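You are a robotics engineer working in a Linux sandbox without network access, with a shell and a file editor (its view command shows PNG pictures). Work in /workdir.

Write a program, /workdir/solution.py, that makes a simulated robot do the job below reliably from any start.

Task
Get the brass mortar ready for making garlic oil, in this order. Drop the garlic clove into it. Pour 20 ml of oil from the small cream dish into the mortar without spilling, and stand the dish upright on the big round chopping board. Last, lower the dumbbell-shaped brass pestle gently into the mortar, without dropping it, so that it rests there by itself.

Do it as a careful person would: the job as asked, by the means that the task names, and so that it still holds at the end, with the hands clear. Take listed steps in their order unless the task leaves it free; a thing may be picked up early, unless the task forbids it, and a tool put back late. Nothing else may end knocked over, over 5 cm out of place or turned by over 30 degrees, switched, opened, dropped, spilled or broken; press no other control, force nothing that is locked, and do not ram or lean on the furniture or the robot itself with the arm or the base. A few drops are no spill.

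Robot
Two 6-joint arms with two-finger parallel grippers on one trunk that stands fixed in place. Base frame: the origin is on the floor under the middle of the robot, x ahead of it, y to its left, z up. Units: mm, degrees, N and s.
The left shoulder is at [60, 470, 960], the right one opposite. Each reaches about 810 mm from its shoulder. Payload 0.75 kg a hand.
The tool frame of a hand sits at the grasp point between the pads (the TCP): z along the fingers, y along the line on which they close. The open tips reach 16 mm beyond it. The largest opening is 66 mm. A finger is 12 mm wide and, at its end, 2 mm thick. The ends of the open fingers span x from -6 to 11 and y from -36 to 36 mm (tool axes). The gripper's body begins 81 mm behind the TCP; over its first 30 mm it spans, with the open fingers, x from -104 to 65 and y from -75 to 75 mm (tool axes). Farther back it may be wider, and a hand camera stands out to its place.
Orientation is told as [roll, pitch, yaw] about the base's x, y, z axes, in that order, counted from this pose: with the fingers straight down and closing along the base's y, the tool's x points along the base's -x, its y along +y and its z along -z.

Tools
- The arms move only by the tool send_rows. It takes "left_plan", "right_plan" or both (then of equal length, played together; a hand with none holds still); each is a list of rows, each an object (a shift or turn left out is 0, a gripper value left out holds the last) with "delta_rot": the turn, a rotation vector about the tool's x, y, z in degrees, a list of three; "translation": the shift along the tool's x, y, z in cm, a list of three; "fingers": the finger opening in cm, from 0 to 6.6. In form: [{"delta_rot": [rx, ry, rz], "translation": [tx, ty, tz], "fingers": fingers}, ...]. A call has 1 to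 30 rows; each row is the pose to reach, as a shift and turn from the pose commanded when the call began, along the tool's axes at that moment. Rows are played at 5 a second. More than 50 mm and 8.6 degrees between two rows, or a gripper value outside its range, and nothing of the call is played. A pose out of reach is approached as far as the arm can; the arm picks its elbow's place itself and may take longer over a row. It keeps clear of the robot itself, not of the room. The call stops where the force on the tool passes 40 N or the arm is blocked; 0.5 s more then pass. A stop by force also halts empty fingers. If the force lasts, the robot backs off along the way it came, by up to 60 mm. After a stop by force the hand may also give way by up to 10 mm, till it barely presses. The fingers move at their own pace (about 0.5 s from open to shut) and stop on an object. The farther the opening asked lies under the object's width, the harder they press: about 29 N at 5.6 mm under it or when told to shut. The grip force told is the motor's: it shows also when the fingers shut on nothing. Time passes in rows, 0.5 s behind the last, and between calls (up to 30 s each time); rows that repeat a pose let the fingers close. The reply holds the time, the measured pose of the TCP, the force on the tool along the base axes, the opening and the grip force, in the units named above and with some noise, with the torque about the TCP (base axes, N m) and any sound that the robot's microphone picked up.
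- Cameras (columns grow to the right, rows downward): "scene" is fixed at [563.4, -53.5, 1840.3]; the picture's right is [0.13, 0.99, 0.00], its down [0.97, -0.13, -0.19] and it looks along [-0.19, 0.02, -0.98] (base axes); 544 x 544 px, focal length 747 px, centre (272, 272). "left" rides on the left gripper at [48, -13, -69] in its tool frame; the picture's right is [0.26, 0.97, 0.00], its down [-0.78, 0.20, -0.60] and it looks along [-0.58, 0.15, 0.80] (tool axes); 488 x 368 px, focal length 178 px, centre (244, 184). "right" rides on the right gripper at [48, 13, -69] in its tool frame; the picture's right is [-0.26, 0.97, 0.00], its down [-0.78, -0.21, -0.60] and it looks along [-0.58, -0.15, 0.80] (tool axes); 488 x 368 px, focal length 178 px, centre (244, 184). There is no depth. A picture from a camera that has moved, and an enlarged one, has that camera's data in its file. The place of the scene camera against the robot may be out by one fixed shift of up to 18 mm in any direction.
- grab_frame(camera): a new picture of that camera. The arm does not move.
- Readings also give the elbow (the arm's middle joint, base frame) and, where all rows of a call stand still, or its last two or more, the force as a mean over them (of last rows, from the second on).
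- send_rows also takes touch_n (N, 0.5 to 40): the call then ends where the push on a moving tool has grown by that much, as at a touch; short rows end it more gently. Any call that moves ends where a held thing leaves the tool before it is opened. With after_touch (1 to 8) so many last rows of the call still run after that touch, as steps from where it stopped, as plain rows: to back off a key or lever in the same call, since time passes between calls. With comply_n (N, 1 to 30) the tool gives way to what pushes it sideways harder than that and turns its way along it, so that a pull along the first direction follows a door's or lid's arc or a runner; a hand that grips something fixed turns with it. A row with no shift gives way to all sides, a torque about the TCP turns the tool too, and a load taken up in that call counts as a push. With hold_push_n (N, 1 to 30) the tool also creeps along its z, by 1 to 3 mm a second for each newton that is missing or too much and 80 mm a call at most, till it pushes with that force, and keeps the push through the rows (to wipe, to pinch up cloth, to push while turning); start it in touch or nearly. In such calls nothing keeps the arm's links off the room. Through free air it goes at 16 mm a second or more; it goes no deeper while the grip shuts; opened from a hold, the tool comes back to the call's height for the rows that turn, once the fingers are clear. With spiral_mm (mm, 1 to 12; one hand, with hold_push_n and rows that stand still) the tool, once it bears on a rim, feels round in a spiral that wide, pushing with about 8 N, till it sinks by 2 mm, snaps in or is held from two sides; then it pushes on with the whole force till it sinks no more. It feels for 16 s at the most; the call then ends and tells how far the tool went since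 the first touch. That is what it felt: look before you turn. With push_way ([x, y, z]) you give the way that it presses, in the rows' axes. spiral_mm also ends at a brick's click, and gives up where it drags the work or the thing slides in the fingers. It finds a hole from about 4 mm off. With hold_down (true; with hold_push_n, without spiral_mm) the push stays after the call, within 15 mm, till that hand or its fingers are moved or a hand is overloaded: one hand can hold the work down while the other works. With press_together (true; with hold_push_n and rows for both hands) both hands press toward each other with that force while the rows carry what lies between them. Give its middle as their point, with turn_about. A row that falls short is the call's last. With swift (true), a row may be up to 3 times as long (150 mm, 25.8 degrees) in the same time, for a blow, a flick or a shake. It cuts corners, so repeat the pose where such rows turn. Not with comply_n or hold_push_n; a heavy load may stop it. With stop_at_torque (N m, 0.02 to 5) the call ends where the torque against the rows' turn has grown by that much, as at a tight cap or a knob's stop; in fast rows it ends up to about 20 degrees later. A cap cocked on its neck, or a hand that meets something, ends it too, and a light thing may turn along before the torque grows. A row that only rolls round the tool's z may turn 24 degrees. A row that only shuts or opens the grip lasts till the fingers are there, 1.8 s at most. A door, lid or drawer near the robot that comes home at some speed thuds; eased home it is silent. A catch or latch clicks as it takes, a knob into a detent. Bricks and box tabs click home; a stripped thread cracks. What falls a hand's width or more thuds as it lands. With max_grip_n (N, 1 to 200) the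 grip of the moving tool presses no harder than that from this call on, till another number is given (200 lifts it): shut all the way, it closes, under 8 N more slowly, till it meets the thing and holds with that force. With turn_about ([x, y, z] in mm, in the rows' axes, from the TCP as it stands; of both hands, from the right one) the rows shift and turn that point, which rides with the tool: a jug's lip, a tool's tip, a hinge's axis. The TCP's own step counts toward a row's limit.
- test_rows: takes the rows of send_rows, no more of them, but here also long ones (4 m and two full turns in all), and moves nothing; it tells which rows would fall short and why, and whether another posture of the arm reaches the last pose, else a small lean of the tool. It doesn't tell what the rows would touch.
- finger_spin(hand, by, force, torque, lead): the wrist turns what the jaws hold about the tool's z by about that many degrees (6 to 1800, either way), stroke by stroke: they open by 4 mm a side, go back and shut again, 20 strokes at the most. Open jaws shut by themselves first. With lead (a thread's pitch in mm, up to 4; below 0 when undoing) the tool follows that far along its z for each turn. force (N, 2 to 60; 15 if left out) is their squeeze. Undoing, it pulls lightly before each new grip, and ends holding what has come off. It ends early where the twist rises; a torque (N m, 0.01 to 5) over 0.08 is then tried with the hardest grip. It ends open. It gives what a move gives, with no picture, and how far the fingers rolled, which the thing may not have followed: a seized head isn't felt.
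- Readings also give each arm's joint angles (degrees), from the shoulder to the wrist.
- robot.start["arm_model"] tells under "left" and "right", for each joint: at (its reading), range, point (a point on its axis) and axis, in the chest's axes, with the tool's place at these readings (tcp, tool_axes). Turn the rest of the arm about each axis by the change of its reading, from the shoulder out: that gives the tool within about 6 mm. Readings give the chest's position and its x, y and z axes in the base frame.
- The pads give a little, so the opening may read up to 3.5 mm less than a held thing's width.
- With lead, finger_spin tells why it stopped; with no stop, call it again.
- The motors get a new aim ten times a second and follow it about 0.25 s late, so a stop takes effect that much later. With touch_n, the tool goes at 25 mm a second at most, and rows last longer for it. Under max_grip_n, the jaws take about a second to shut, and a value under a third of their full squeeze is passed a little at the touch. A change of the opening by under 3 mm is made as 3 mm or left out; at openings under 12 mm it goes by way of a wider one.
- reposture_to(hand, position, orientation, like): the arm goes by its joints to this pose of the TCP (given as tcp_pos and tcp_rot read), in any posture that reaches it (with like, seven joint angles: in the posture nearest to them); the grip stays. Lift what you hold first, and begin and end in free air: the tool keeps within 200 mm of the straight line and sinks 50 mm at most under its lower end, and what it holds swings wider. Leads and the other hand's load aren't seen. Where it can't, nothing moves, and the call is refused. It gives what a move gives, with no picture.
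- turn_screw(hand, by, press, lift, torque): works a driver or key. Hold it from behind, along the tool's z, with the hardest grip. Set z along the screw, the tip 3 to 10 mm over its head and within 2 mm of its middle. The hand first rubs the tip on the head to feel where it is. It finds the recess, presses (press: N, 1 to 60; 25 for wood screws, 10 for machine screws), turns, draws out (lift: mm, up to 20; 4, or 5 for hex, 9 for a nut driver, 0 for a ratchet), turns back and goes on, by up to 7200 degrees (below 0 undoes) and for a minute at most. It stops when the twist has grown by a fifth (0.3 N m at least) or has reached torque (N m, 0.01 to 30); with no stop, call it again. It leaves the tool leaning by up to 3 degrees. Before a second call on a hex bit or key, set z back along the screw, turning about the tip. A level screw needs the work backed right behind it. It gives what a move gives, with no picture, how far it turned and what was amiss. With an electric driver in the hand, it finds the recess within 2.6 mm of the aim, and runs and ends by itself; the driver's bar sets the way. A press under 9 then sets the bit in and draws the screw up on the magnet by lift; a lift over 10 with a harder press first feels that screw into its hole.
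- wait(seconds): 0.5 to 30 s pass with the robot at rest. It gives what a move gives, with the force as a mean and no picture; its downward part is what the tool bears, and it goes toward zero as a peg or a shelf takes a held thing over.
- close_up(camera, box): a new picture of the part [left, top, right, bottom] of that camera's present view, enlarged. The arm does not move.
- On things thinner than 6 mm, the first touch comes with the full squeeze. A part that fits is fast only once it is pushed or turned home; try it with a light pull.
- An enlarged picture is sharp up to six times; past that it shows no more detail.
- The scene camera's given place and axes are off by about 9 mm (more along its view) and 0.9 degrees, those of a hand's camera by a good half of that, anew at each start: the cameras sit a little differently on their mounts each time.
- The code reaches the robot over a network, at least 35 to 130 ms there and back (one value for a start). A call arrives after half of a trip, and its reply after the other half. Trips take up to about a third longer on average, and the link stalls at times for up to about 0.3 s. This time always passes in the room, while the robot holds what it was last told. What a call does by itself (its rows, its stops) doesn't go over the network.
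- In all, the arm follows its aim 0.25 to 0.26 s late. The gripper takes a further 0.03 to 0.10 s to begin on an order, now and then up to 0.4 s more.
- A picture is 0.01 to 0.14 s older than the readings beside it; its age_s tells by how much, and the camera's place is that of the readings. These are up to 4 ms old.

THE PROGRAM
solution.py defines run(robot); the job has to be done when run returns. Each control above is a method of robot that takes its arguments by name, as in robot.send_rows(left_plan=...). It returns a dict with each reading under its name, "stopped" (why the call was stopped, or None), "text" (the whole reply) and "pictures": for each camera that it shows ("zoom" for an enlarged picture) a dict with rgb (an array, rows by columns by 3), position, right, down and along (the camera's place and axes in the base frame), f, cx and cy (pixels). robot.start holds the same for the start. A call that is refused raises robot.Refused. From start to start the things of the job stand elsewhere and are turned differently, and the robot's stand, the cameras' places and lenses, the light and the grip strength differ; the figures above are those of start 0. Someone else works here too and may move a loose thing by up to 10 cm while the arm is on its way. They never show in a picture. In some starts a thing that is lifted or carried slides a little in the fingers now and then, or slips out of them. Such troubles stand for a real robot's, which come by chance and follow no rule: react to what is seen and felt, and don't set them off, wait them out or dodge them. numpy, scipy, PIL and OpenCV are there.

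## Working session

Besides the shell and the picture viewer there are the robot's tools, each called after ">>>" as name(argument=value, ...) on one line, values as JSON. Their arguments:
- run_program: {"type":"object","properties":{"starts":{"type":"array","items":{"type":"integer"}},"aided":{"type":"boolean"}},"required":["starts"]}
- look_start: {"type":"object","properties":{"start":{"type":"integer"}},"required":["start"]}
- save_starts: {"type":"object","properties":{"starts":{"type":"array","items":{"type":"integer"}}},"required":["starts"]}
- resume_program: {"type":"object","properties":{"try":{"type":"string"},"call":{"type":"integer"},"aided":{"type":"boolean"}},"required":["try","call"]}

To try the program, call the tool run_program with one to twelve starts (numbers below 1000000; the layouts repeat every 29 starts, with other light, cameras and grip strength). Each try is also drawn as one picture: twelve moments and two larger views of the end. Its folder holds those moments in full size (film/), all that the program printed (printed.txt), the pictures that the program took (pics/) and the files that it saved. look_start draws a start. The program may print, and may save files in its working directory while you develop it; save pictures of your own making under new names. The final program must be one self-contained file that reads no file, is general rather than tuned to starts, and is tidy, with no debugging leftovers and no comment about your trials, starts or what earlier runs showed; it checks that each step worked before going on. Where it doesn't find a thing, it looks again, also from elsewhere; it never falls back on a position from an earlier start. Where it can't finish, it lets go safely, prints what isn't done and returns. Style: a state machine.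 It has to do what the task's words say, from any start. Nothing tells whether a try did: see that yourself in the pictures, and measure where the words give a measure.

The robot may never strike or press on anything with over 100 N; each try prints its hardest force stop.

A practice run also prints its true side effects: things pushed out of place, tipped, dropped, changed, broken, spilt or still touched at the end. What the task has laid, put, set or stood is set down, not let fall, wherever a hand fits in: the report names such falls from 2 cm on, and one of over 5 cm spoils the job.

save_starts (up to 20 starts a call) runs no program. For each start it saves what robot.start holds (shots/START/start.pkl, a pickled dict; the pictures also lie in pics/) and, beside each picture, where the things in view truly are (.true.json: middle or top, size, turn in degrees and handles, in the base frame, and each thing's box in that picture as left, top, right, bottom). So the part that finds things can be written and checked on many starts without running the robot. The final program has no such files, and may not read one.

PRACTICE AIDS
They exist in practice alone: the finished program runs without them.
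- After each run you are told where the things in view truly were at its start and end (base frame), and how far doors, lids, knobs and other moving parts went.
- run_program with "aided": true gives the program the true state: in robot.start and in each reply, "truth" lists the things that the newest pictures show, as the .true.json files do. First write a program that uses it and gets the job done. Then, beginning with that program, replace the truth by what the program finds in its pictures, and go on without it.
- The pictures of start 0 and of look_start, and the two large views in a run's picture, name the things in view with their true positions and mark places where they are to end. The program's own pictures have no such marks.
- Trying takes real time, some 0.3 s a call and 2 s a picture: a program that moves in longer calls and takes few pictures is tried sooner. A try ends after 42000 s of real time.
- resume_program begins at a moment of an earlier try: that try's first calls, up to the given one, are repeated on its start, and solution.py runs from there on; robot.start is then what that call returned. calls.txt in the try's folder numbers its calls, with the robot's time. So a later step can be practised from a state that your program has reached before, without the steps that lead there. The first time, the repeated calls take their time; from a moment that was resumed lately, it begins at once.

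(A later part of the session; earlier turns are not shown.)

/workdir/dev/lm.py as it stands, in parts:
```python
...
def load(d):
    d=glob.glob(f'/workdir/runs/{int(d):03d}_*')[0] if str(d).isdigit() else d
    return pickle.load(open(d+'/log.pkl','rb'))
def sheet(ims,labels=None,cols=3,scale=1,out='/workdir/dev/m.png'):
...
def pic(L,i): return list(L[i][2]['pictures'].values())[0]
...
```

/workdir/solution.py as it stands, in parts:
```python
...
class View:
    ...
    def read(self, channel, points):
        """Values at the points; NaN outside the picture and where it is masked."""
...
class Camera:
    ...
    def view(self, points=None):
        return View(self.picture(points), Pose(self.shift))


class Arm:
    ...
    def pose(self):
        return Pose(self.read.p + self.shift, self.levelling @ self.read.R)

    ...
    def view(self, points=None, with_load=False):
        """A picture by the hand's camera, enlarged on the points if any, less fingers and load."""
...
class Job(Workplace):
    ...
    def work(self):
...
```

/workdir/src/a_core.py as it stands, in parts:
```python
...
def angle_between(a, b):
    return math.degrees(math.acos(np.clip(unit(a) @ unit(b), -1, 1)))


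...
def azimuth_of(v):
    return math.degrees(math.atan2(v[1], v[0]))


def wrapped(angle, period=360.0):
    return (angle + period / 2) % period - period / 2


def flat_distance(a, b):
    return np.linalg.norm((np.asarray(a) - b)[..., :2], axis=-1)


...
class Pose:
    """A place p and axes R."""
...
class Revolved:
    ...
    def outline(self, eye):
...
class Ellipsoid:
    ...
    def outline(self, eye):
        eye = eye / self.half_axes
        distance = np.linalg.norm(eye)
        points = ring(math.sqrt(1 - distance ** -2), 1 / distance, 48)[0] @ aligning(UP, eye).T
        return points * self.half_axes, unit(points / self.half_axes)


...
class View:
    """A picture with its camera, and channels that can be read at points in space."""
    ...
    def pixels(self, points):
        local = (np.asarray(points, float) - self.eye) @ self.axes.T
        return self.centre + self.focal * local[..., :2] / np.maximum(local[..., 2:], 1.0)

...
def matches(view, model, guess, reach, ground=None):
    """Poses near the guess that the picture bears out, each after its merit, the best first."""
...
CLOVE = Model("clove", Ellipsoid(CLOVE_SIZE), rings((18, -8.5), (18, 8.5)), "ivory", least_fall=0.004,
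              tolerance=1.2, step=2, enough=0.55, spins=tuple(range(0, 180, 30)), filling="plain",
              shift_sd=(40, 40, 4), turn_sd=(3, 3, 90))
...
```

View /workdir/dev/m.png

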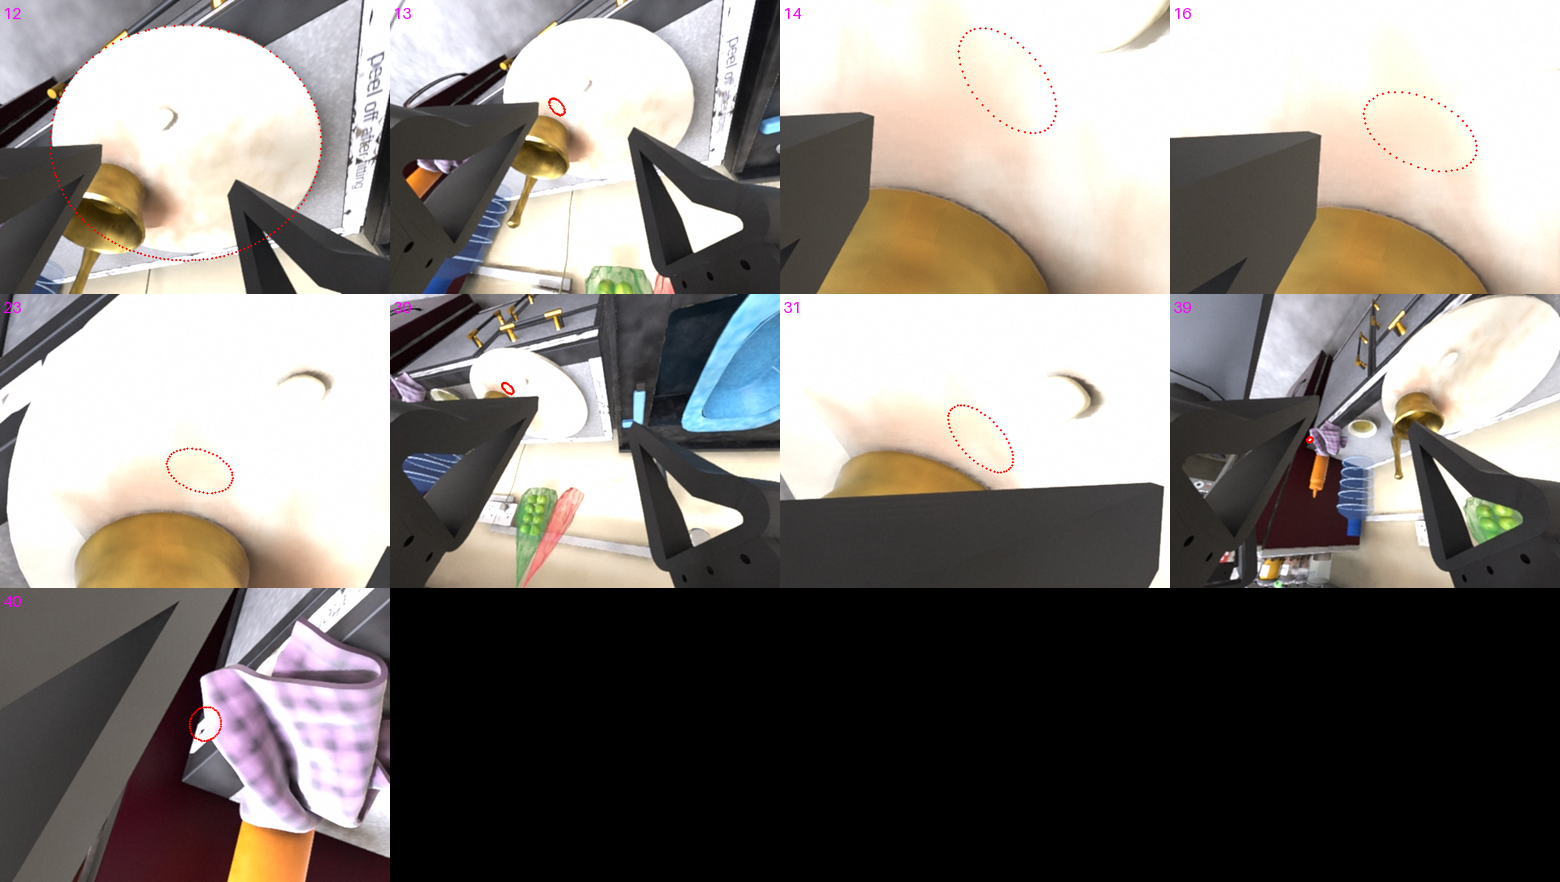

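```bash
cd /workdir; cat dev/lm.py; cat > dev/exp1.py <<'E'
import sys,glob,pickle,numpy as np,cv2
sys.path.insert(0,'/workdir/dev')
from lm import load,pic,sheet
ims=[];names=[]
for d in sorted(glob.glob('/workdir/runs/01[67]_*')):
    L=load(d)
    M=pickle.load(open(d+'/matches.pkl','rb'))
    i=[m['i'] for m in M if m['name']=='clove'][0]
    ims.append(np.array(pic(L,i)['rgb'])); names.append(d[-8:])
sheet(ims,names,5,0.65)
E
python3 dev/exp1.py
```

```text
import sys,pickle,glob
import numpy as np
from PIL import Image, ImageDraw
def load(d):
    d=glob.glob(f'/workdir/runs/{int(d):03d}_*')[0] if str(d).isdigit() else d
    return pickle.load(open(d+'/log.pkl','rb'))
def sheet(ims,labels=None,cols=3,scale=1,out='/workdir/dev/m.png'):
    ims=[Image.fromarray(np.ascontiguousarray(i)).convert('RGB') for i in ims]
    if scale!=1: ims=[i.resize((int(i.width*scale),int(i.height*scale)),Image.LANCZOS) for i in ims]
    rows=[list(range(k,min(k+cols,len(ims)))) for k in range(0,len(ims),cols)]
    w=max(i.width for i in ims); H=[max(ims[j].height for j in r) for r in rows]
    m=Image.new('RGB',(w*min(cols,len(ims)),sum(H))); y=0
    for r,h in zip(rows,H):
        for c,j in enumerate(r):
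            m.paste(ims[j],(c*w,y))
            if labels: ImageDraw.Draw(m).text((c*w+3,y+3),str(labels[j]),fill=(255,0,255),font_size=16)
        y+=h
    m.save(out)
def pic(L,i): return list(L[i][2]['pictures'].values())[0]
if __name__=='__main__':
    L=load(sys.argv[1])
    if len(sys.argv)==2:
        print([(i,l[0][:5],l[1].get('camera','')) for i,l in enumerate(L) if l[2].get('pictures')])
    else:
        idx=[int(a) for a in sys.argv[4:]]
        sheet([pic(L,i)['rgb'] for i in idx],idx,int(sys.argv[2]),float(sys.argv[3]))
```

View /workdir/dev/m.png

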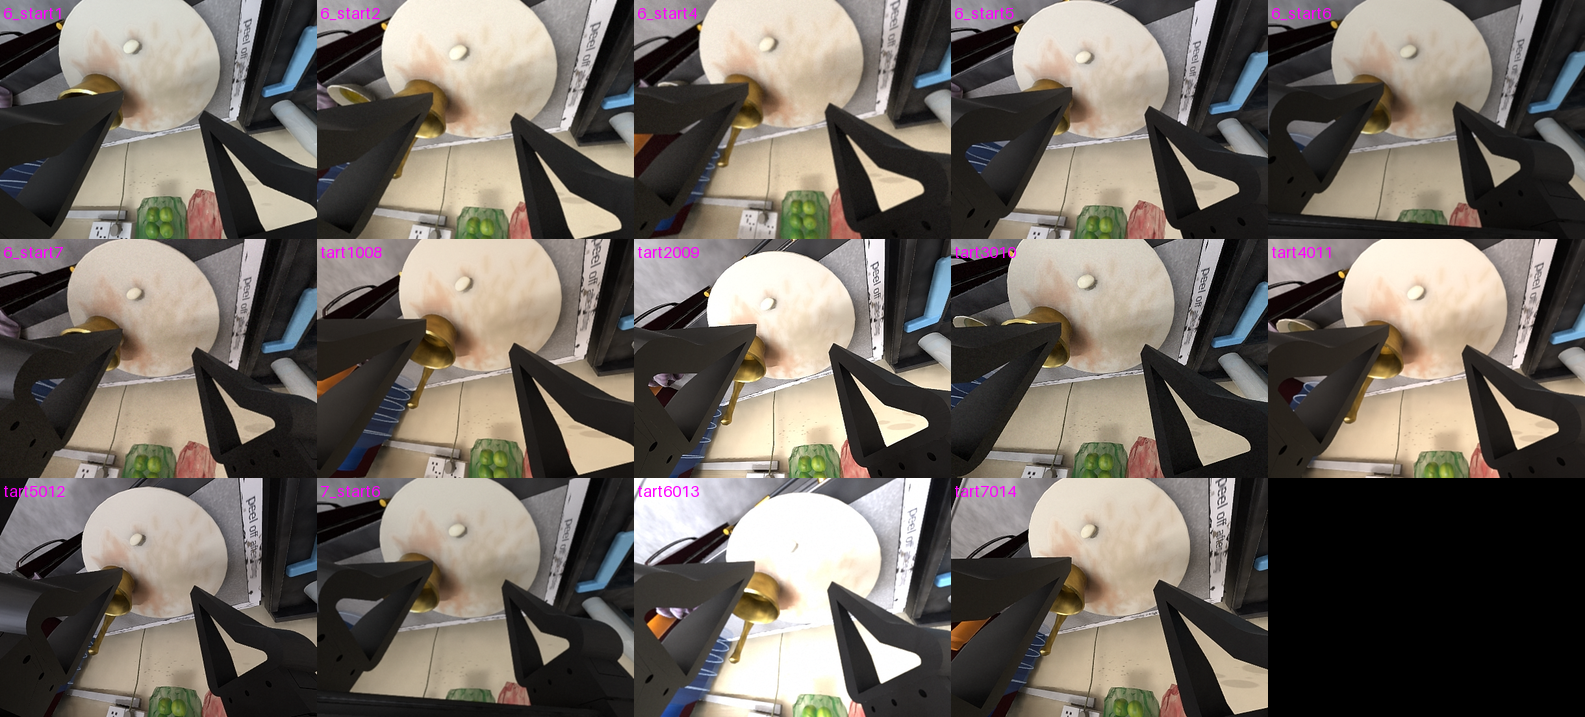

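```bash
cd /workdir; cat > dev/exp2.py <<'E'
import sys,glob,pickle,numpy as np,cv2
sys.path.insert(0,'/workdir/dev')
from lm import load,pic,sheet
def stats(S):
    return ' | '.join('%s p50 %3d p90 %3d sat %4.1f%%'%(c,np.percentile(S['pictures'][c]['rgb'],50),np.percentile(S['pictures'][c]['rgb'],90),100*np.mean(np.asarray(S['pictures'][c]['rgb']).min(2)>245)) for c in ('scene','left','right'))
for d in sorted(glob.glob('/workdir/shots/*'),key=lambda d:int(d.split('/')[-1])):
    if len(sys.argv)>1 and int(d.split('/')[-1])<int(sys.argv[1]): continue
    print(d.split('/')[-1].rjust(6),stats(pickle.load(open(d+'/start.pkl','rb'))))
if len(sys.argv)==1:
  for d in sorted(glob.glob('/workdir/runs/017_*')):
    print(d[-6:],stats(load(d)[0][2]))
E
python3 dev/exp2.py
```

```text
     0 scene p50 111 p90 215 sat  1.4% | left p50  74 p90 230 sat  1.3% | right p50  96 p90 221 sat  0.0%
     1 scene p50  97 p90 196 sat  0.4% | left p50  72 p90 212 sat  0.2% | right p50  91 p90 207 sat  0.4%
     2 scene p50 106 p90 202 sat  0.1% | left p50  88 p90 229 sat  3.1% | right p50  91 p90 208 sat  0.3%
     3 scene p50 105 p90 186 sat  0.0% | left p50  62 p90 189 sat  0.0% | right p50  81 p90 180 sat  0.0%
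     4 scene p50 110 p90 186 sat  0.0% | left p50  81 p90 231 sat  1.4% | right p50  92 p90 220 sat  2.3%
     5 scene p50 108 p90 207 sat  1.5% | left p50  72 p90 217 sat  0.9% | right p50  93 p90 216 sat  1.1%
     6 scene p50 102 p90 179 sat  0.0% | left p50  67 p90 202 sat  0.0% | right p50  94 p90 215 sat  1.2%
     7 scene p50 105 p90 199 sat  0.0% | left p50  74 p90 210 sat  0.2% | right p50  87 p90 196 sat  0.0%
     8 scene p50  97 p90 196 sat  0.4% | left p50  59 p90 195 sat  0.0% | right p50  86 p90 211 sat  0.9%
     9 scene p50 109 p90 188 sat  0.1% | left p50  70 p90 205 sat  0.1% | right p50  91 p90 199 sat  0.2%
    10 scene p50 125 p90 207 sat  0.0% | left p50  77 p90 211 sat  0.0% | right p50  98 p90 237 sat  3.9%
    11 scene p50  98 p90 186 sat  0.0% | left p50  82 p90 231 sat  0.7% | right p50  85 p90 195 sat  0.0%
    12 scene p50  96 p90 177 sat  0.0% | left p50  62 p90 196 sat  0.0% | right p50  94 p90 240 sat  4.1%
    13 scene p50 127 p90 234 sat  6.1% | left p50  81 p90 222 sat  0.0% | right p50 102 p90 227 sat  0.6%
    14 scene p50  98 p90 175 sat  0.0% | left p50  92 p90 248 sat  7.9% | right p50  82 p90 195 sat  0.0%
    15 scene p50 118 p90 216 sat  0.9% | left p50  78 p90 225 sat  0.5% | right p50 107 p90 240 sat  4.9%
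    16 scene p50 112 p90 212 sat  0.7% | left p50  77 p90 232 sat  1.8% | right p50  95 p90 251 sat  6.8%
    17 scene p50 118 p90 201 sat  0.6% | left p50  68 p90 194 sat  0.0% | right p50  92 p90 215 sat  1.9%
    18 scene p50 112 p90 193 sat  0.1% | left p50  64 p90 182 sat  0.0% | right p50  89 p90 200 sat  0.1%
    19 scene p50 110 p90 193 sat  0.0% | left p50 102 p90 255 sat 14.4% | right p50  84 p90 195 sat  0.0%
    20 scene p50  94 p90 193 sat  0.4% | left p50  81 p90 217 sat  1.0% | right p50  80 p90 182 sat  0.0%
    21 scene p50 107 p90 193 sat  0.3% | left p50  71 p90 212 sat  0.5% | right p50  72 p90 170 sat  0.0%
    22 scene p50 118 p90 207 sat  0.4% | left p50  73 p90 227 sat  1.2% | right p50  93 p90 211 sat  0.4%
    23 scene p50 117 p90 199 sat  0.4% | left p50  73 p90 207 sat  0.3% | right p50  92 p90 214 sat  0.8%
    24 scene p50 111 p90 218 sat  1.0% | left p50  66 p90 206 sat  1.9% | right p50  75 p90 200 sat  0.0%
    25 scene p50 106 p90 215 sat  0.6% | left p50  63 p90 224 sat  1.4% | right p50  83 p90 221 sat  0.1%
    26 scene p50  99 p90 189 sat  0.0% | left p50  70 p90 207 sat  0.4% | right p50  85 p90 188 sat  0.0%
    27 scene p50 112 p90 197 sat  0.2% | left p50  80 p90 224 sat  0.5% | right p50 106 p90 228 sat  2.0%
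    28 scene p50 106 p90 181 sat  0.1% | left p50  65 p90 184 sat  0.0% | right p50  90 p90 216 sat  1.1%
    29 scene p50  94 p90 181 sat  0.1% | left p50  57 p90 190 sat  0.0% | right p50  87 p90 215 sat  2.4%
    30 scene p50 104 p90 187 sat  0.3% | left p50  70 p90 201 sat  0.0% | right p50  93 p90 205 sat  0.2%
    31 scene p50 106 p90 211 sat  1.5% | left p50  80 p90 223 sat  0.5% | right p50 100 p90 227 sat  1.3%
    32 scene p50  99 p90 184 sat  0.0% | left p50  67 p90 196 sat  0.0% | right p50  86 p90 197 sat  0.0%
    33 scene p50 111 p90 191 sat  0.6% | left p50  62 p90 209 sat  0.5% | right p50  93 p90 234 sat  3.0%
    34 scene p50  90 p90 179 sat  0.0% | left p50  61 p90 177 sat  0.0% | right p50  96 p90 218 sat  0.7%
    35 scene p50 103 p90 191 sat  0.2% | left p50  66 p90 201 sat  0.0% | right p50  88 p90 197 sat  0.1%
    36 scene p50 112 p90 193 sat  0.0% | left p50  64 p90 185 sat  0.0% | right p50  81 p90 190 sat  0.1%
    37 scene p50  94 p90 189 sat  0.0% | left p50  72 p90 229 sat  2.2% | right p50  82 p90 201 sat  0.0%
    38 scene p50  83 p90 145 sat  0.0% | left p50  69 p90 205 sat  0.0% | right p50  94 p90 201 sat  0.0%
    39 scene p50  96 p90 157 sat  0.0% | left p50  75 p90 202 sat  0.0% | right p50  93 p90 203 sat  0.0%
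rt1008 scene p50 121 p90 208 sat  0.1% | left p50  68 p90 184 sat  0.0% | right p50 100 p90 228 sat  3.2%
rt2009 scene p50 117 p90 233 sat  2.2% | left p50  73 p90 253 sat  5.3% | right p50 106 p90 252 sat  8.6%
rt3010 scene p50 103 p90 180 sat  0.0% | left p50  63 p90 196 sat  0.2% | right p50  99 p90 223 sat  1.4%
rt4011 scene p50 133 p90 224 sat  0.7% | left p50  80 p90 237 sat  0.9% | right p50  97 p90 215 sat  0.1%
rt5012 scene p50 104 p90 219 sat  0.4% | left p50  57 p90 203 sat  0.1% | right p50  94 p90 252 sat  8.4%
start6 scene p50 102 p90 179 sat  0.0% | left p50  67 p90 202 sat  0.0% | right p50  94 p90 215 sat  1.2%
rt6013 scene p50 122 p90 223 sat  1.4% | left p50 108 p90 255 sat 16.3% | right p50  99 p90 210 sat  0.1%
rt7014 scene p50  97 p90 200 sat  0.0% | left p50  58 p90 197 sat  0.1% | right p50  75 p90 212 sat  0.1%
```

```bash
cd /workdir; cat > dev/exp3.py <<'E'
import sys,glob,pickle,numpy as np,cv2
sys.path.insert(0,'/workdir/dev')
from lm import load,pic,sheet
S=[load('/workdir/runs/017_start6013')[0][2]]+[pickle.load(open(f'/workdir/shots/{k}/start.pkl','rb')) for k in (10,39,19,14,16,34)]
for s in S:
    print(np.percentile(s['pictures']['left']['rgb'],[5,10,20,30,40,50,60,70,75,80,85,90,95]))
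sheet([s['pictures'][c]['rgb'] for c in ('left','right') for s in S[:4]],None,4,0.8)
E
python3 dev/exp3.py
```

```text
[ 43.  49.  59.  73.  86. 108. 135. 171. 205. 243. 254. 255. 255.]
[ 29.  36.  45.  53.  62.  77.  95. 123. 147. 172. 190. 211. 229.]
[ 27.  32.  41.  49.  60.  75.  94. 121. 145. 168. 182. 202. 219.]
[ 43.  51.  60.  72.  84. 102. 136. 166. 192. 232. 254. 255. 255.]
[ 41.  48.  57.  68.  79.  92. 111. 130. 142. 164. 204. 248. 255.]
[ 33.  39.  48.  55.  64.  77. 107. 139. 167. 193. 213. 232. 250.]
[ 21.  26.  33.  40.  50.  61.  83. 102. 119. 138. 156. 177. 197.]
```

View /workdir/dev/m.png

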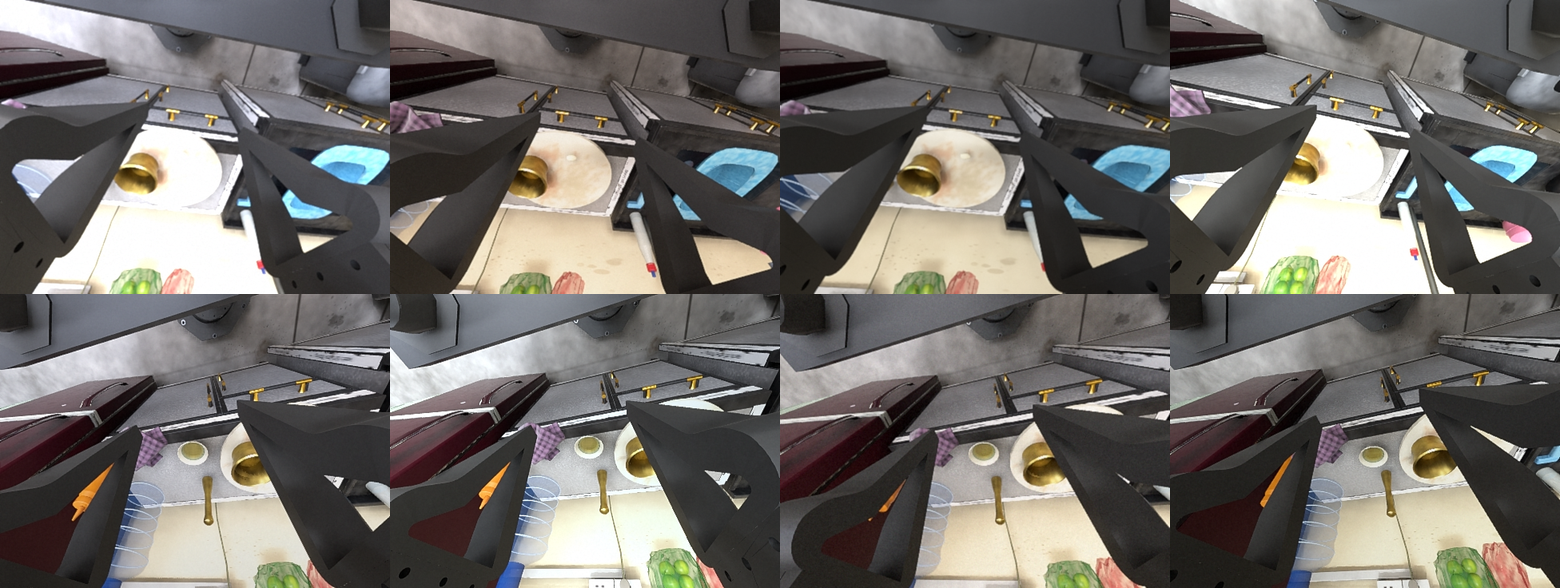

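```bash
cd /workdir; cat > dev/cases.py <<'E'
# replays runs with their own program and stores every fit as a case
import sys,glob,pickle,numpy as np,os,copy
def collect(d):
    L=pickle.load(open(d+'/log.pkl','rb'))
    src=open(d+'/solution.py').read().split('# ---- development harness')[0]
    import types
    mod=types.ModuleType('replayed'); sys.modules['replayed']=mod; G=mod.__dict__; G['say']=lambda *a:None; G['print']=lambda *a:None
    exec(compile(src,'s','exec'),G)
    class R:
        start=L[0][2]; i=0
        class Refused(Exception): pass
        def __getattr__(s,n):
            def f(**k):
                R.i+=1
                assert L[R.i][0]==n,(R.i,n,L[R.i][0])
                return L[R.i][2]
            return f
    out=[]; job=[None]
    names={id(v):k for k,v in G.items() if isinstance(v,G['Model'])}
    def vw(view): return dict(rgb=view.rgb,eye=view.eye,axes=view.axes,focal=view.focal,centre=view.centre,mask=np.packbits(np.isnan(view.channels['light'])))
    def base(view):
        j=job[0]
        return dict(run=os.path.basename(d),i=R.i,camera=L[R.i][1].get('camera'),view=vw(view),places={m.name:(p.p,p.R) for m,p in j.places.items()},truth=L[R.i][2].get('truth'),
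                    hands={a.side:(a.pose.p,a.pose.R) for a in (j.left,j.right)})
    m0,f0,g0=G['matches'],G['find'],G['gauge']; infind=[False]
    def matches(view,model,guess,reach,ground=None):
        r=m0(view,model,guess,reach,ground)
        if not infind[0]: out.append(dict(base(view),kind='matches',model=names[id(model)],guesses=[(guess.p,guess.R)],reach=reach,result=[(m,p.p,p.R) for m,p in r]))
        return r
    def find(view,model,guesses,reach):
        infind[0]=True; r=f0(view,model,guesses,reach); infind[0]=False
        out.append(dict(base(view),kind='find',model=names[id(model)],guesses=[(g.p,g.R) for g in guesses],reach=reach,result=r and (r.p,r.R)))
        return r
    def gauge(view,dish):
        r=g0(view,dish); out.append(dict(base(view),kind='gauge',model='OIL',dish=(dish.p,dish.R),result=r and (r.volume,r.up))); return r
    G.update(matches=matches,find=find,gauge=gauge)
    job[0]=G['Job'](R())
    try: job[0].work()
    except (AssertionError,IndexError) as e: print('diverged',d,e)
    print(d,len(out),R.i,len(L))
    return out
for d in sys.argv[1:]:
    pickle.dump(collect(d),open(d+'/cases.pkl','wb'))
E
ls -d runs/01[67]_* | xargs -P2 -n7 python3 dev/cases.py; du -ch runs/*/cases.pkl | tail -1; df -h /workdir | tail -1
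```

```text
runs/016_start1 92 175 176
runs/016_start2 83 153 154
runs/016_start4 84 164 165
runs/016_start5 96 172 173
runs/016_start6 30 67 68
runs/016_start7 92 176 177
runs/017_start1008 94 179 180
runs/017_start2009 103 186 187
runs/017_start3010 93 179 180
runs/017_start4011 93 178 179
runs/017_start5012 93 170 171
runs/017_start6 110 207 208
runs/017_start6013 35 40 41
runs/017_start7014 94 176 177
620M	total
/dev/vda        252G  4.2G   77G   6% /
```

```bash
cd /workdir; cat > dev/stress.py <<'E'
# usage: stress.py MODELREGEX gain [camera]   re-runs stored fits with the current code at another exposure (gain relative to the typical one)
import sys,glob,pickle,re,numpy as np,types,cv2
sys.path.insert(0,'/workdir/dev')
from lm import sheet
mod=types.ModuleType('cur'); sys.modules['cur']=mod; G=mod.__dict__; G['say']=lambda *a:None
exec(compile(''.join(open(f).read() for f in sorted(glob.glob('/workdir/src/*.py'))),'s','exec'),G)
globals().update({k:v for k,v in G.items() if not k.startswith('__')})
TYP={'left':72,'right':91,'scene':106}
def runs(pat='*'): return sorted(d[:-10] for d in glob.glob(f'/workdir/runs/{pat}/cases.pkl'))
def own_gain(d):
    try: return pickle.load(open(d+'/gain.pkl','rb'))
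    except FileNotFoundError: pass
    S=pickle.load(open(d+'/log.pkl','rb'))[0][2]
    ref={'left':(45,62,95,147),'right':None,'scene':None}
    g={c:float(np.mean(np.percentile(S['pictures'][c]['rgb'],np.arange(30,76,5)))/t) for c,t in (('left',90),('right',104),('scene',118))}
    pickle.dump(g,open(d+'/gain.pkl','wb')); return g
def view_of(c,gain=1.0):
    v=c['view']; rgb=np.clip(v['rgb'].astype(np.float32)*gain,0,255).astype(np.uint8)
    view=View(dict(position=v['eye'],right=v['axes'][0],down=v['axes'][1],along=v['axes'][2],f=v['focal'],cx=v['centre'][0],cy=v['centre'][1],rgb=rgb))
    m=np.unpackbits(v['mask'])[:rgb.shape[0]*rgb.shape[1]].reshape(rgb.shape[:2])>0
    for ch in view.channels.values(): ch[m]=np.nan
    return view
def cases(rx,camera=None,pat='*'):
    for d in runs(pat):
        g=own_gain(d)
        for c in pickle.load(open(d+'/cases.pkl','rb')):
            if re.fullmatch(rx,c['model']) and (camera is None or c['camera']==camera):
                c['gain']=g[c['camera']]; yield c
def best(view,model,c):
    f=[m for g in c['guesses'] for m in matches(view,model,Pose(*g),c['reach'])]
    return max(f,key=lambda e:e[0],default=(0,None))
def draw(view,pts,col=(255,0,0),im=None):
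    im=view.rgb.copy() if im is None else im
    for u,w in view.pixels(pts):
        if abs(u)<9999 and abs(w)<9999: cv2.circle(im,(int(u),int(w)),1,col,-1)
    return im
if __name__=='__main__':
    from collections import defaultdict
    rx,gain=sys.argv[1],float(sys.argv[2]); cam=sys.argv[3] if len(sys.argv)>3 else None
    T=defaultdict(list)
    for c in cases(rx,cam):
        if not c['result'] or c['kind']=='matches' or '6013' in c['run'] and c['model']=='CLOVE': continue
        view=view_of(c,gain/c['gain'] if gain else 1)
        if c['kind']=='gauge':
            o=gauge(view,Pose(*c['dish'])); T[c['model'],c['camera']].append((c['run'],c['i'],1.0 if o else 0.,o.volume-c['result'][0] if o else np.nan,0,bool(o)))
        else:
            model=G[c['model']]; m,p=best(view,model,c); r=Pose(*c['result'])
            T[c['model'],c['camera']].append((c['run'],c['i'],m,np.linalg.norm(p.p-r.p) if p else np.nan,angle_between(p.axis,r.axis) if p else np.nan,m>=model.enough))
    for k,v in T.items():
        a=np.array([e[2:] for e in v],float); ok=a[:,3]>0
        print(k,'n',len(v),'found',ok.sum(),'merit p5/50',np.percentile(a[:,0],[5,50]).round(2),'err mean %.2f'%np.mean(a[ok,1]),'|err| p50/95/max',np.percentile(np.abs(a[ok,1]),[50,95,100]).round(1) if ok.any() else '','ang',np.percentile(a[ok,2],[50,95,100]).round(1) if ok.any() else '')
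        print('    missed',[(e[0][4:].replace('start',''),e[1]) for e in v if not e[5]][:14])
E
python3 - <<'E'
import sys; sys.path.insert(0,'/workdir/dev')
from stress import *
for d in runs(): print(d[-14:],{k:round(v,2) for k,v in own_gain(d).items()})
E
(time python3 dev/stress.py '.*' 1.4 > /tmp/s14.txt) 2>&1 | grep real & (python3 dev/stress.py '.*' 0.72 > /tmp/s07.txt); wait; cat /tmp/s14.txt; echo; cat /tmp/s07.txt
```

```text
uns/016_start1 {'left': 0.92, 'right': 0.9, 'scene': 0.91}
uns/016_start2 {'left': 1.1, 'right': 0.92, 'scene': 0.94}
uns/016_start4 {'left': 1.06, 'right': 0.97, 'scene': 0.95}
uns/016_start5 {'left': 0.94, 'right': 0.94, 'scene': 0.96}
uns/016_start6 {'left': 0.85, 'right': 0.93, 'scene': 0.91}
uns/016_start7 {'left': 0.93, 'right': 0.87, 'scene': 0.95}
/017_start1008 {'left': 0.88, 'right': 1.01, 'scene': 1.04}
/017_start2009 {'left': 1.03, 'right': 1.09, 'scene': 1.07}
/017_start3010 {'left': 0.83, 'right': 0.96, 'scene': 0.9}
/017_start4011 {'left': 1.04, 'right': 0.95, 'scene': 1.14}
/017_start5012 {'left': 0.81, 'right': 1.05, 'scene': 0.96}
uns/017_start6 {'left': 0.85, 'right': 0.93, 'scene': 0.91}
/017_start6013 {'left': 1.36, 'right': 0.95, 'scene': 1.09}
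/017_start7014 {'left': 0.85, 'right': 0.86, 'scene': 0.89}
real	0m54.834s
('BOARD', 'scene') n 14 found 14 merit p5/50 [0.54 0.75] err mean 0.32 |err| p50/95/max [0.3 0.6 0.7] ang [0.1 0.1 0.1]
    missed []
('MORTAR', 'scene') n 51 found 51 merit p5/50 [0.88 0.97] err mean 0.19 |err| p50/95/max [0.2 0.4 0.4] ang [0.1 0.2 0.3]
    missed []
('DISH', 'scene') n 27 found 27 merit p5/50 [0.81 0.88] err mean 0.30 |err| p50/95/max [0.2 0.9 1.8] ang [0.  0.1 0.4]
    missed []
('PESTLE', 'scene') n 24 found 24 merit p5/50 [0.6  0.86] err mean 0.36 |err| p50/95/max [0.3 0.9 1.2] ang [0.  0.  0.1]
    missed []
('BOARD', 'left') n 14 found 13 merit p5/50 [0.24 0.38] err mean 0.69 |err| p50/95/max [0.2 2.7 6.2] ang [0.2 1.8 3.8]
    missed [('7014', 12)]
('CLOVE', 'left') n 56 found 3 merit p5/50 [0.13 0.25] err mean 6.31 |err| p50/95/max [7.7 8.4 8.5] ang [0.2 0.6 0.6]
    missed [('1', 15), ('1', 19), ('1', 21), ('2', 14), ('2', 18), ('2', 21), ('4', 15), ('4', 19), ('4', 21), ('4', 27), ('4', 33), ('5', 17), ('5', 21), ('5', 23)]
('MORTAR', 'left') n 115 found 115 merit p5/50 [0.56 0.7 ] err mean 0.27 |err| p50/95/max [0.2 0.7 1.3] ang [0.1 0.4 0.8]
    missed []
('CLOVE_ON_BRASS', 'left') n 13 found 13 merit p5/50 [0.5  0.83] err mean 0.42 |err| p50/95/max [0.2 1.6 2. ] ang [0.1 1.2 2.1]
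    missed []
('DISH', 'right') n 52 found 48 merit p5/50 [0.38 0.89] err mean 0.09 |err| p50/95/max [0.1 0.2 0.5] ang [0.1 0.2 0.3]
    missed [('5012', 48), ('5012', 50), ('5012', 52), ('7014', 56)]
('HELD_DISH', 'right') n 254 found 183 merit p5/50 [0.24 0.67] err mean 0.63 |err| p50/95/max [0.5 1.9 3.4] ang [0.4 1.  2.3]
    missed [('1', 124), ('1', 126), ('1', 129), ('2', 84), ('2', 102), ('2', 105), ('2', 108), ('4', 69), ('4', 72), ('4', 110), ('4', 114), ('4', 116), ('4', 119), ('5', 123)]
('MORTAR', 'right') n 67 found 67 merit p5/50 [0.71 0.96] err mean 0.53 |err| p50/95/max [0.4 1.3 2.4] ang [0.2 0.8 1.3]
    missed []
('OIL', 'right') n 144 found 144 merit p5/50 [1. 1.] err mean -0.11 |err| p50/95/max [0.  0.4 0.6] ang [0. 0. 0.]
    missed []
('DISH_ON_PALE', 'right') n 12 found 11 merit p5/50 [0.26 0.45] err mean 0.78 |err| p50/95/max [0.4 2.5 3.7] ang [0.4 2.1 2.4]
    missed [('2', 111)]
('CLOVE_ON_BRASS', 'scene') n 12 found 12 merit p5/50 [0.48 0.59] err mean 0.45 |err| p50/95/max [0.  2.4 2.4] ang [0.3 0.8 0.8]
    missed []
('PESTLE', 'right') n 40 found 40 merit p5/50 [0.89 0.95] err mean 0.33 |err| p50/95/max [0.2 0.8 1.1] ang [0.1 0.2 0.2]
    missed []
('HANDLE', 'left') n 12 found 12 merit p5/50 [0.61 0.68] err mean 1.01 |err| p50/95/max [0.9 1.8 2. ] ang [0.1 0.2 0.3]
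    missed []
('HELD_PESTLE', 'left') n 13 found 13 merit p5/50 [0.28 0.35] err mean 2.04 |err| p50/95/max [1.1 5.9 6.7] ang [0.5 2.2 3.3]
    missed []

('BOARD', 'scene') n 14 found 14 merit p5/50 [0.59 0.77] err mean 0.06 |err| p50/95/max [0.1 0.1 0.2] ang [0.  0.  0.1]
    missed []
('MORTAR', 'scene') n 51 found 51 merit p5/50 [0.9  0.96] err mean 0.10 |err| p50/95/max [0.1 0.3 0.3] ang [0.  0.1 0.1]
    missed []
('DISH', 'scene') n 27 found 27 merit p5/50 [0.79 0.85] err mean 0.06 |err| p50/95/max [0.  0.2 0.2] ang [0.  0.  0.1]
    missed []
('PESTLE', 'scene') n 24 found 24 merit p5/50 [0.56 0.86] err mean 0.35 |err| p50/95/max [0.2 1.3 1.9] ang [0.  0.1 0.1]
    missed []
('BOARD', 'left') n 14 found 14 merit p5/50 [0.29 0.58] err mean 0.91 |err| p50/95/max [0.  5.8 6.7] ang [0.  4.  4.2]
    missed []
('CLOVE', 'left') n 56 found 56 merit p5/50 [0.79 0.9 ] err mean 0.33 |err| p50/95/max [0.1 1.5 1.7] ang [0.  0.3 0.4]
    missed []
('MORTAR', 'left') n 115 found 115 merit p5/50 [0.62 0.75] err mean 0.15 |err| p50/95/max [0.1 0.4 0.9] ang [0.1 0.2 0.3]
    missed []
('CLOVE_ON_BRASS', 'left') n 13 found 13 merit p5/50 [0.48 0.82] err mean 0.27 |err| p50/95/max [0.1 1.  1.8] ang [0.  0.4 0.6]
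    missed []
('DISH', 'right') n 52 found 52 merit p5/50 [0.77 0.91] err mean 0.01 |err| p50/95/max [0.  0.  0.1] ang [0. 0. 0.]
    missed []
('HELD_DISH', 'right') n 254 found 254 merit p5/50 [0.71 0.81] err mean 0.27 |err| p50/95/max [0.  1.2 3.4] ang [0.  0.7 1.8]
    missed []
('MORTAR', 'right') n 67 found 67 merit p5/50 [0.75 0.96] err mean 0.16 |err| p50/95/max [0.1 0.5 1.2] ang [0.1 0.3 0.8]
    missed []
('OIL', 'right') n 144 found 144 merit p5/50 [1. 1.] err mean 0.03 |err| p50/95/max [0.  0.1 0.1] ang [0. 0. 0.]
    missed []
('DISH_ON_PALE', 'right') n 12 found 12 merit p5/50 [0.73 0.76] err mean 0.02 |err| p50/95/max [0.  0.  0.1] ang [0.  0.1 0.1]
    missed []
('CLOVE_ON_BRASS', 'scene') n 12 found 12 merit p5/50 [0.46 0.55] err mean 0.74 |err| p50/95/max [0.  3.9 5.6] ang [0.2 0.8 0.9]
    missed []
('PESTLE', 'right') n 40 found 40 merit p5/50 [0.88 0.95] err mean 0.23 |err| p50/95/max [0.2 0.4 1.4] ang [0.1 0.2 0.3]
    missed []
('HANDLE', 'left') n 12 found 12 merit p5/50 [0.63 0.7 ] err mean 0.60 |err| p50/95/max [0.5 1.2 1.3] ang [0.1 0.2 0.2]
    missed []
('HELD_PESTLE', 'left') n 13 found 13 merit p5/50 [0.27 0.33] err mean 3.06 |err| p50/95/max [ 1.8  9.5 14.9] ang [0.5 4.8 8.3]
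    missed []
```

```bash
cd /workdir; cat > dev/cl3.py <<'E'
from stress import *
ims=[];lab=[]
for c in cases('CLOVE','left','017*'):
    if c['kind']!='find' or not c['result'] or '6013' in c['run']: continue
    v=view_of(c,1.38/c['gain']); im=v.rgb.copy()
    for u,w in v.pixels(v.outline(CLOVE.shape,Pose(*c['result']))[0][::3]): cv2.circle(im,(int(u),int(w)),1,(255,0,0),-1)
    ims.append(im); lab.append(c['run'][9:]+' %d'%c['i'])
print(len(ims)); sheet(ims[:24],lab,6,0.55)
E
cd dev; python3 cl3.py
```

```text
30
```

View /workdir/dev/m.png

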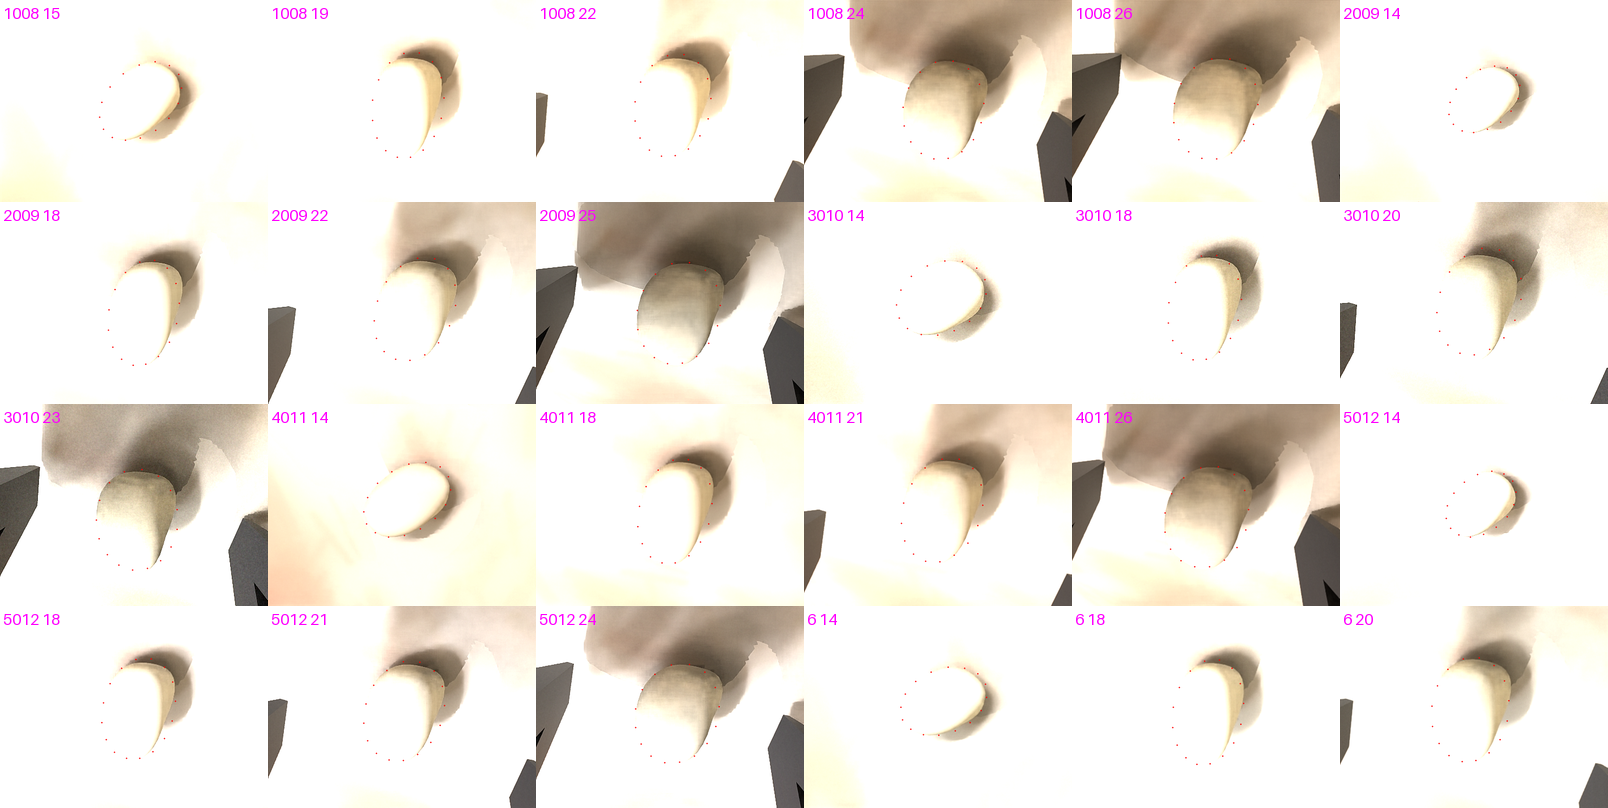

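```bash
cd /workdir/dev; cat > cl4.py <<'E'
from stress import *
import stress
from dataclasses import replace
CS=[c for c in cases('CLOVE','left') if c['kind']=='find' and c['result'] and '6013' not in c['run']]
pickle.dump(CS,open('/tmp/clove_cases.pkl','wb'))
for g in (1.0,1.1,1.2,1.3,1.4):
    R=[]
    for c in CS:
        v=view_of(c,g/c['gain']); m,p=best(v,CLOVE,c); r=Pose(*c['result'])
        R.append((m,flat_distance(p.p,r.p) if p else 99,np.mean(v.rgb.max(2)>250),np.mean(v.rgb.min(2)>250)))
    R=np.array(R); ok=R[:,0]>=.55
    print(g,'found',ok.sum(),'of',len(R),'err',np.percentile(R[ok,1],[50,90,100]).round(1),'glare any',np.percentile(R[:,2],[5,50,95]).round(2),'all',np.percentile(R[:,3],[5,50,95]).round(2), 'glare of missed',np.percentile(R[~ok,2],[0,10,50]).round(2) if (~ok).any() else '','of found',np.percentile(R[ok,2],[50,90,100]).round(2))
E
python3 cl4.py
```

```text
1.0 found 51 of 56 err [0.1 1.2 3.7] glare any [0.   0.05 0.75] all [0.   0.   0.13] glare of missed [0.38 0.52 0.74] of found [0.02 0.38 0.83]
1.1 found 25 of 56 err [0.1 0.7 1.5] glare any [0.   0.48 0.92] all [0.   0.03 0.44] glare of missed [0.32 0.38 0.68] of found [0.19 0.64 0.81]
1.2 found 9 of 56 err [0.4 0.6 0.8] glare any [0.28 0.71 0.96] all [0.   0.28 0.7 ] glare of missed [0.33 0.43 0.74] of found [0.29 0.75 0.82]
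1.3 found 3 of 56 err [ 1.8  9.  10.9] glare any [0.38 0.81 0.97] all [0.11 0.48 0.89] glare of missed [0.3  0.42 0.87] of found [0.38 0.55 0.6 ]
1.4 found 3 of 56 err [7.6 8.2 8.3] glare any [0.43 0.89 0.98] all [0.25 0.67 0.92] glare of missed [0.36 0.47 0.92] of found [0.43 0.45 0.45]
```

```bash
cd /workdir/dev; cat > cl5.py <<'E'
from stress import *
from dataclasses import replace
CS=pickle.load(open('/tmp/clove_cases.pkl','rb'))
def extra(v):
    s=cv2.GaussianBlur(v.rgb.astype(np.float32),(0,0),max(0.5,v.focal/700))
    nan=np.isnan(v.channels['light'])
    add={'soft':np.log(s[...,2]+40),'pale':np.clip(s.mean(2)/40-3,0,1),'bright':np.clip(s.mean(2)/100-1.2,0,1)}
    for k,a in add.items(): a=a.astype(np.float32); a[nan]=np.nan; v.channels[k]=a
    return v
V={}
for name,kw in dict(
  a=dict(channel='white',either_way=True,least_fall=0.03,filling='plain'),
  b=dict(channel='soft',either_way=True,least_fall=0.02,filling='pale'),
  c=dict(channel='soft',either_way=False,least_fall=0.02,filling='pale'),
  d=dict(channel='light',either_way=True,least_fall=0.015,filling='pale'),
  e=dict(channel='soft',either_way=True,least_fall=0.02,filling='bright'),
  f=dict(channel='soft',either_way=True,least_fall=0.02,filling='bright',shift_sd=(40,40,1.5)),
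  ).items(): V[name]=replace(CLOVE,**kw)
for g in (1.1,1.25,1.4):
    views=[extra(view_of(c,g/c['gain'])) for c in CS]
    for name,model in V.items():
        R=[]
        for c,v in zip(CS,views):
            m,p=best(v,model,c); r=Pose(*c['result'])
            R.append((m,flat_distance(p.p,r.p) if p else 99,abs(wrapped(azimuth_of(p.R[:,0])-azimuth_of(r.R[:,0]),180)) if p else 99))
        R=np.array(R)
        print(g,name,'merit',np.percentile(R[:,0],[0,10,50]).round(2),'err',np.percentile(R[:,1],[50,90,100]).round(1),'spin',np.percentile(R[:,2],[50,90,100]).round(0))
E
python3 cl5.py
```

```text
1.1 a merit [0.39 0.46 0.71] err [ 2.   9.3 14.6] spin [12. 23. 36.]
1.1 b merit [0.3  0.45 0.71] err [ 1.4 10.  16.4] spin [ 8. 76. 83.]
1.1 c merit [0.16 0.25 0.36] err [ 4.2 10.9 16.7] spin [ 9. 66. 76.]
1.1 d merit [0.32 0.41 0.64] err [ 1.  10.5 17.3] spin [ 6. 71. 83.]
1.1 e merit [0.25 0.35 0.58] err [ 2.  11.4 22.8] spin [10. 73. 84.]
1.1 f merit [0.24 0.34 0.54] err [ 1.6 14.  16.5] spin [ 8. 70. 85.]
1.25 a merit [0.33 0.37 0.51] err [ 4.8 12.9 16.6] spin [15. 25. 35.]
1.25 b merit [0.26 0.29 0.45] err [1.8 4.8 9.8] spin [ 6. 14. 79.]
1.25 c merit [0.16 0.17 0.3 ] err [ 4.4 11.3 17. ] spin [ 8. 68. 87.]
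1.25 d merit [0.22 0.25 0.42] err [ 1.3  4.8 15. ] spin [ 6. 53. 77.]
1.25 e merit [0.22 0.25 0.39] err [ 2.  10.8 22.6] spin [ 9. 71. 89.]
1.25 f merit [0.25 0.25 0.39] err [ 1.4 10.4 16.2] spin [10. 67. 88.]
1.4 a merit [0.28 0.32 0.4 ] err [ 6.  15.6 21.9] spin [18. 31. 87.]
1.4 b merit [0.21 0.24 0.37] err [ 2.4  6.2 17.4] spin [10. 61. 81.]
1.4 c merit [0.13 0.15 0.22] err [ 4.  11.3 16.6] spin [ 7. 67. 88.]
1.4 d merit [0.2  0.22 0.3 ] err [ 3.  10.9 16.8] spin [22. 68. 87.]
1.4 e merit [0.18 0.21 0.27] err [ 1.7 10.4 15.7] spin [11. 65. 85.]
1.4 f merit [0.19 0.21 0.27] err [ 1.6  9.2 16.1] spin [11. 71. 89.]
```

```bash
cd /workdir/dev; cat > cl6.py <<'E'
from stress import *
from dataclasses import replace
exec(open('cl5.py').read().split('V={}')[0])
model=replace(CLOVE,channel='soft',either_way=True,least_fall=0.02,filling='pale')
ims=[];lab=[]
for g in (1.12,1.4):
    for c in CS:
        v=extra(view_of(c,g/c['gain'])); m,p=best(v,model,c); r=Pose(*c['result'])
        if flat_distance(p.p,r.p)>5:
            im=draw(v,v.outline(CLOVE.shape,r)[0][::2],(0,160,0)); ims.append(draw(v,v.outline(CLOVE.shape,p)[0],im=im)); lab.append('%s %d g%.2f m%.2f e%.0f'%(c['run'][9:],c['i'],g,m,flat_distance(p.p,r.p)))
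print(len(ims)); sheet(ims[:24],lab,6,0.55)
E
python3 cl6.py
```

```text
17
```

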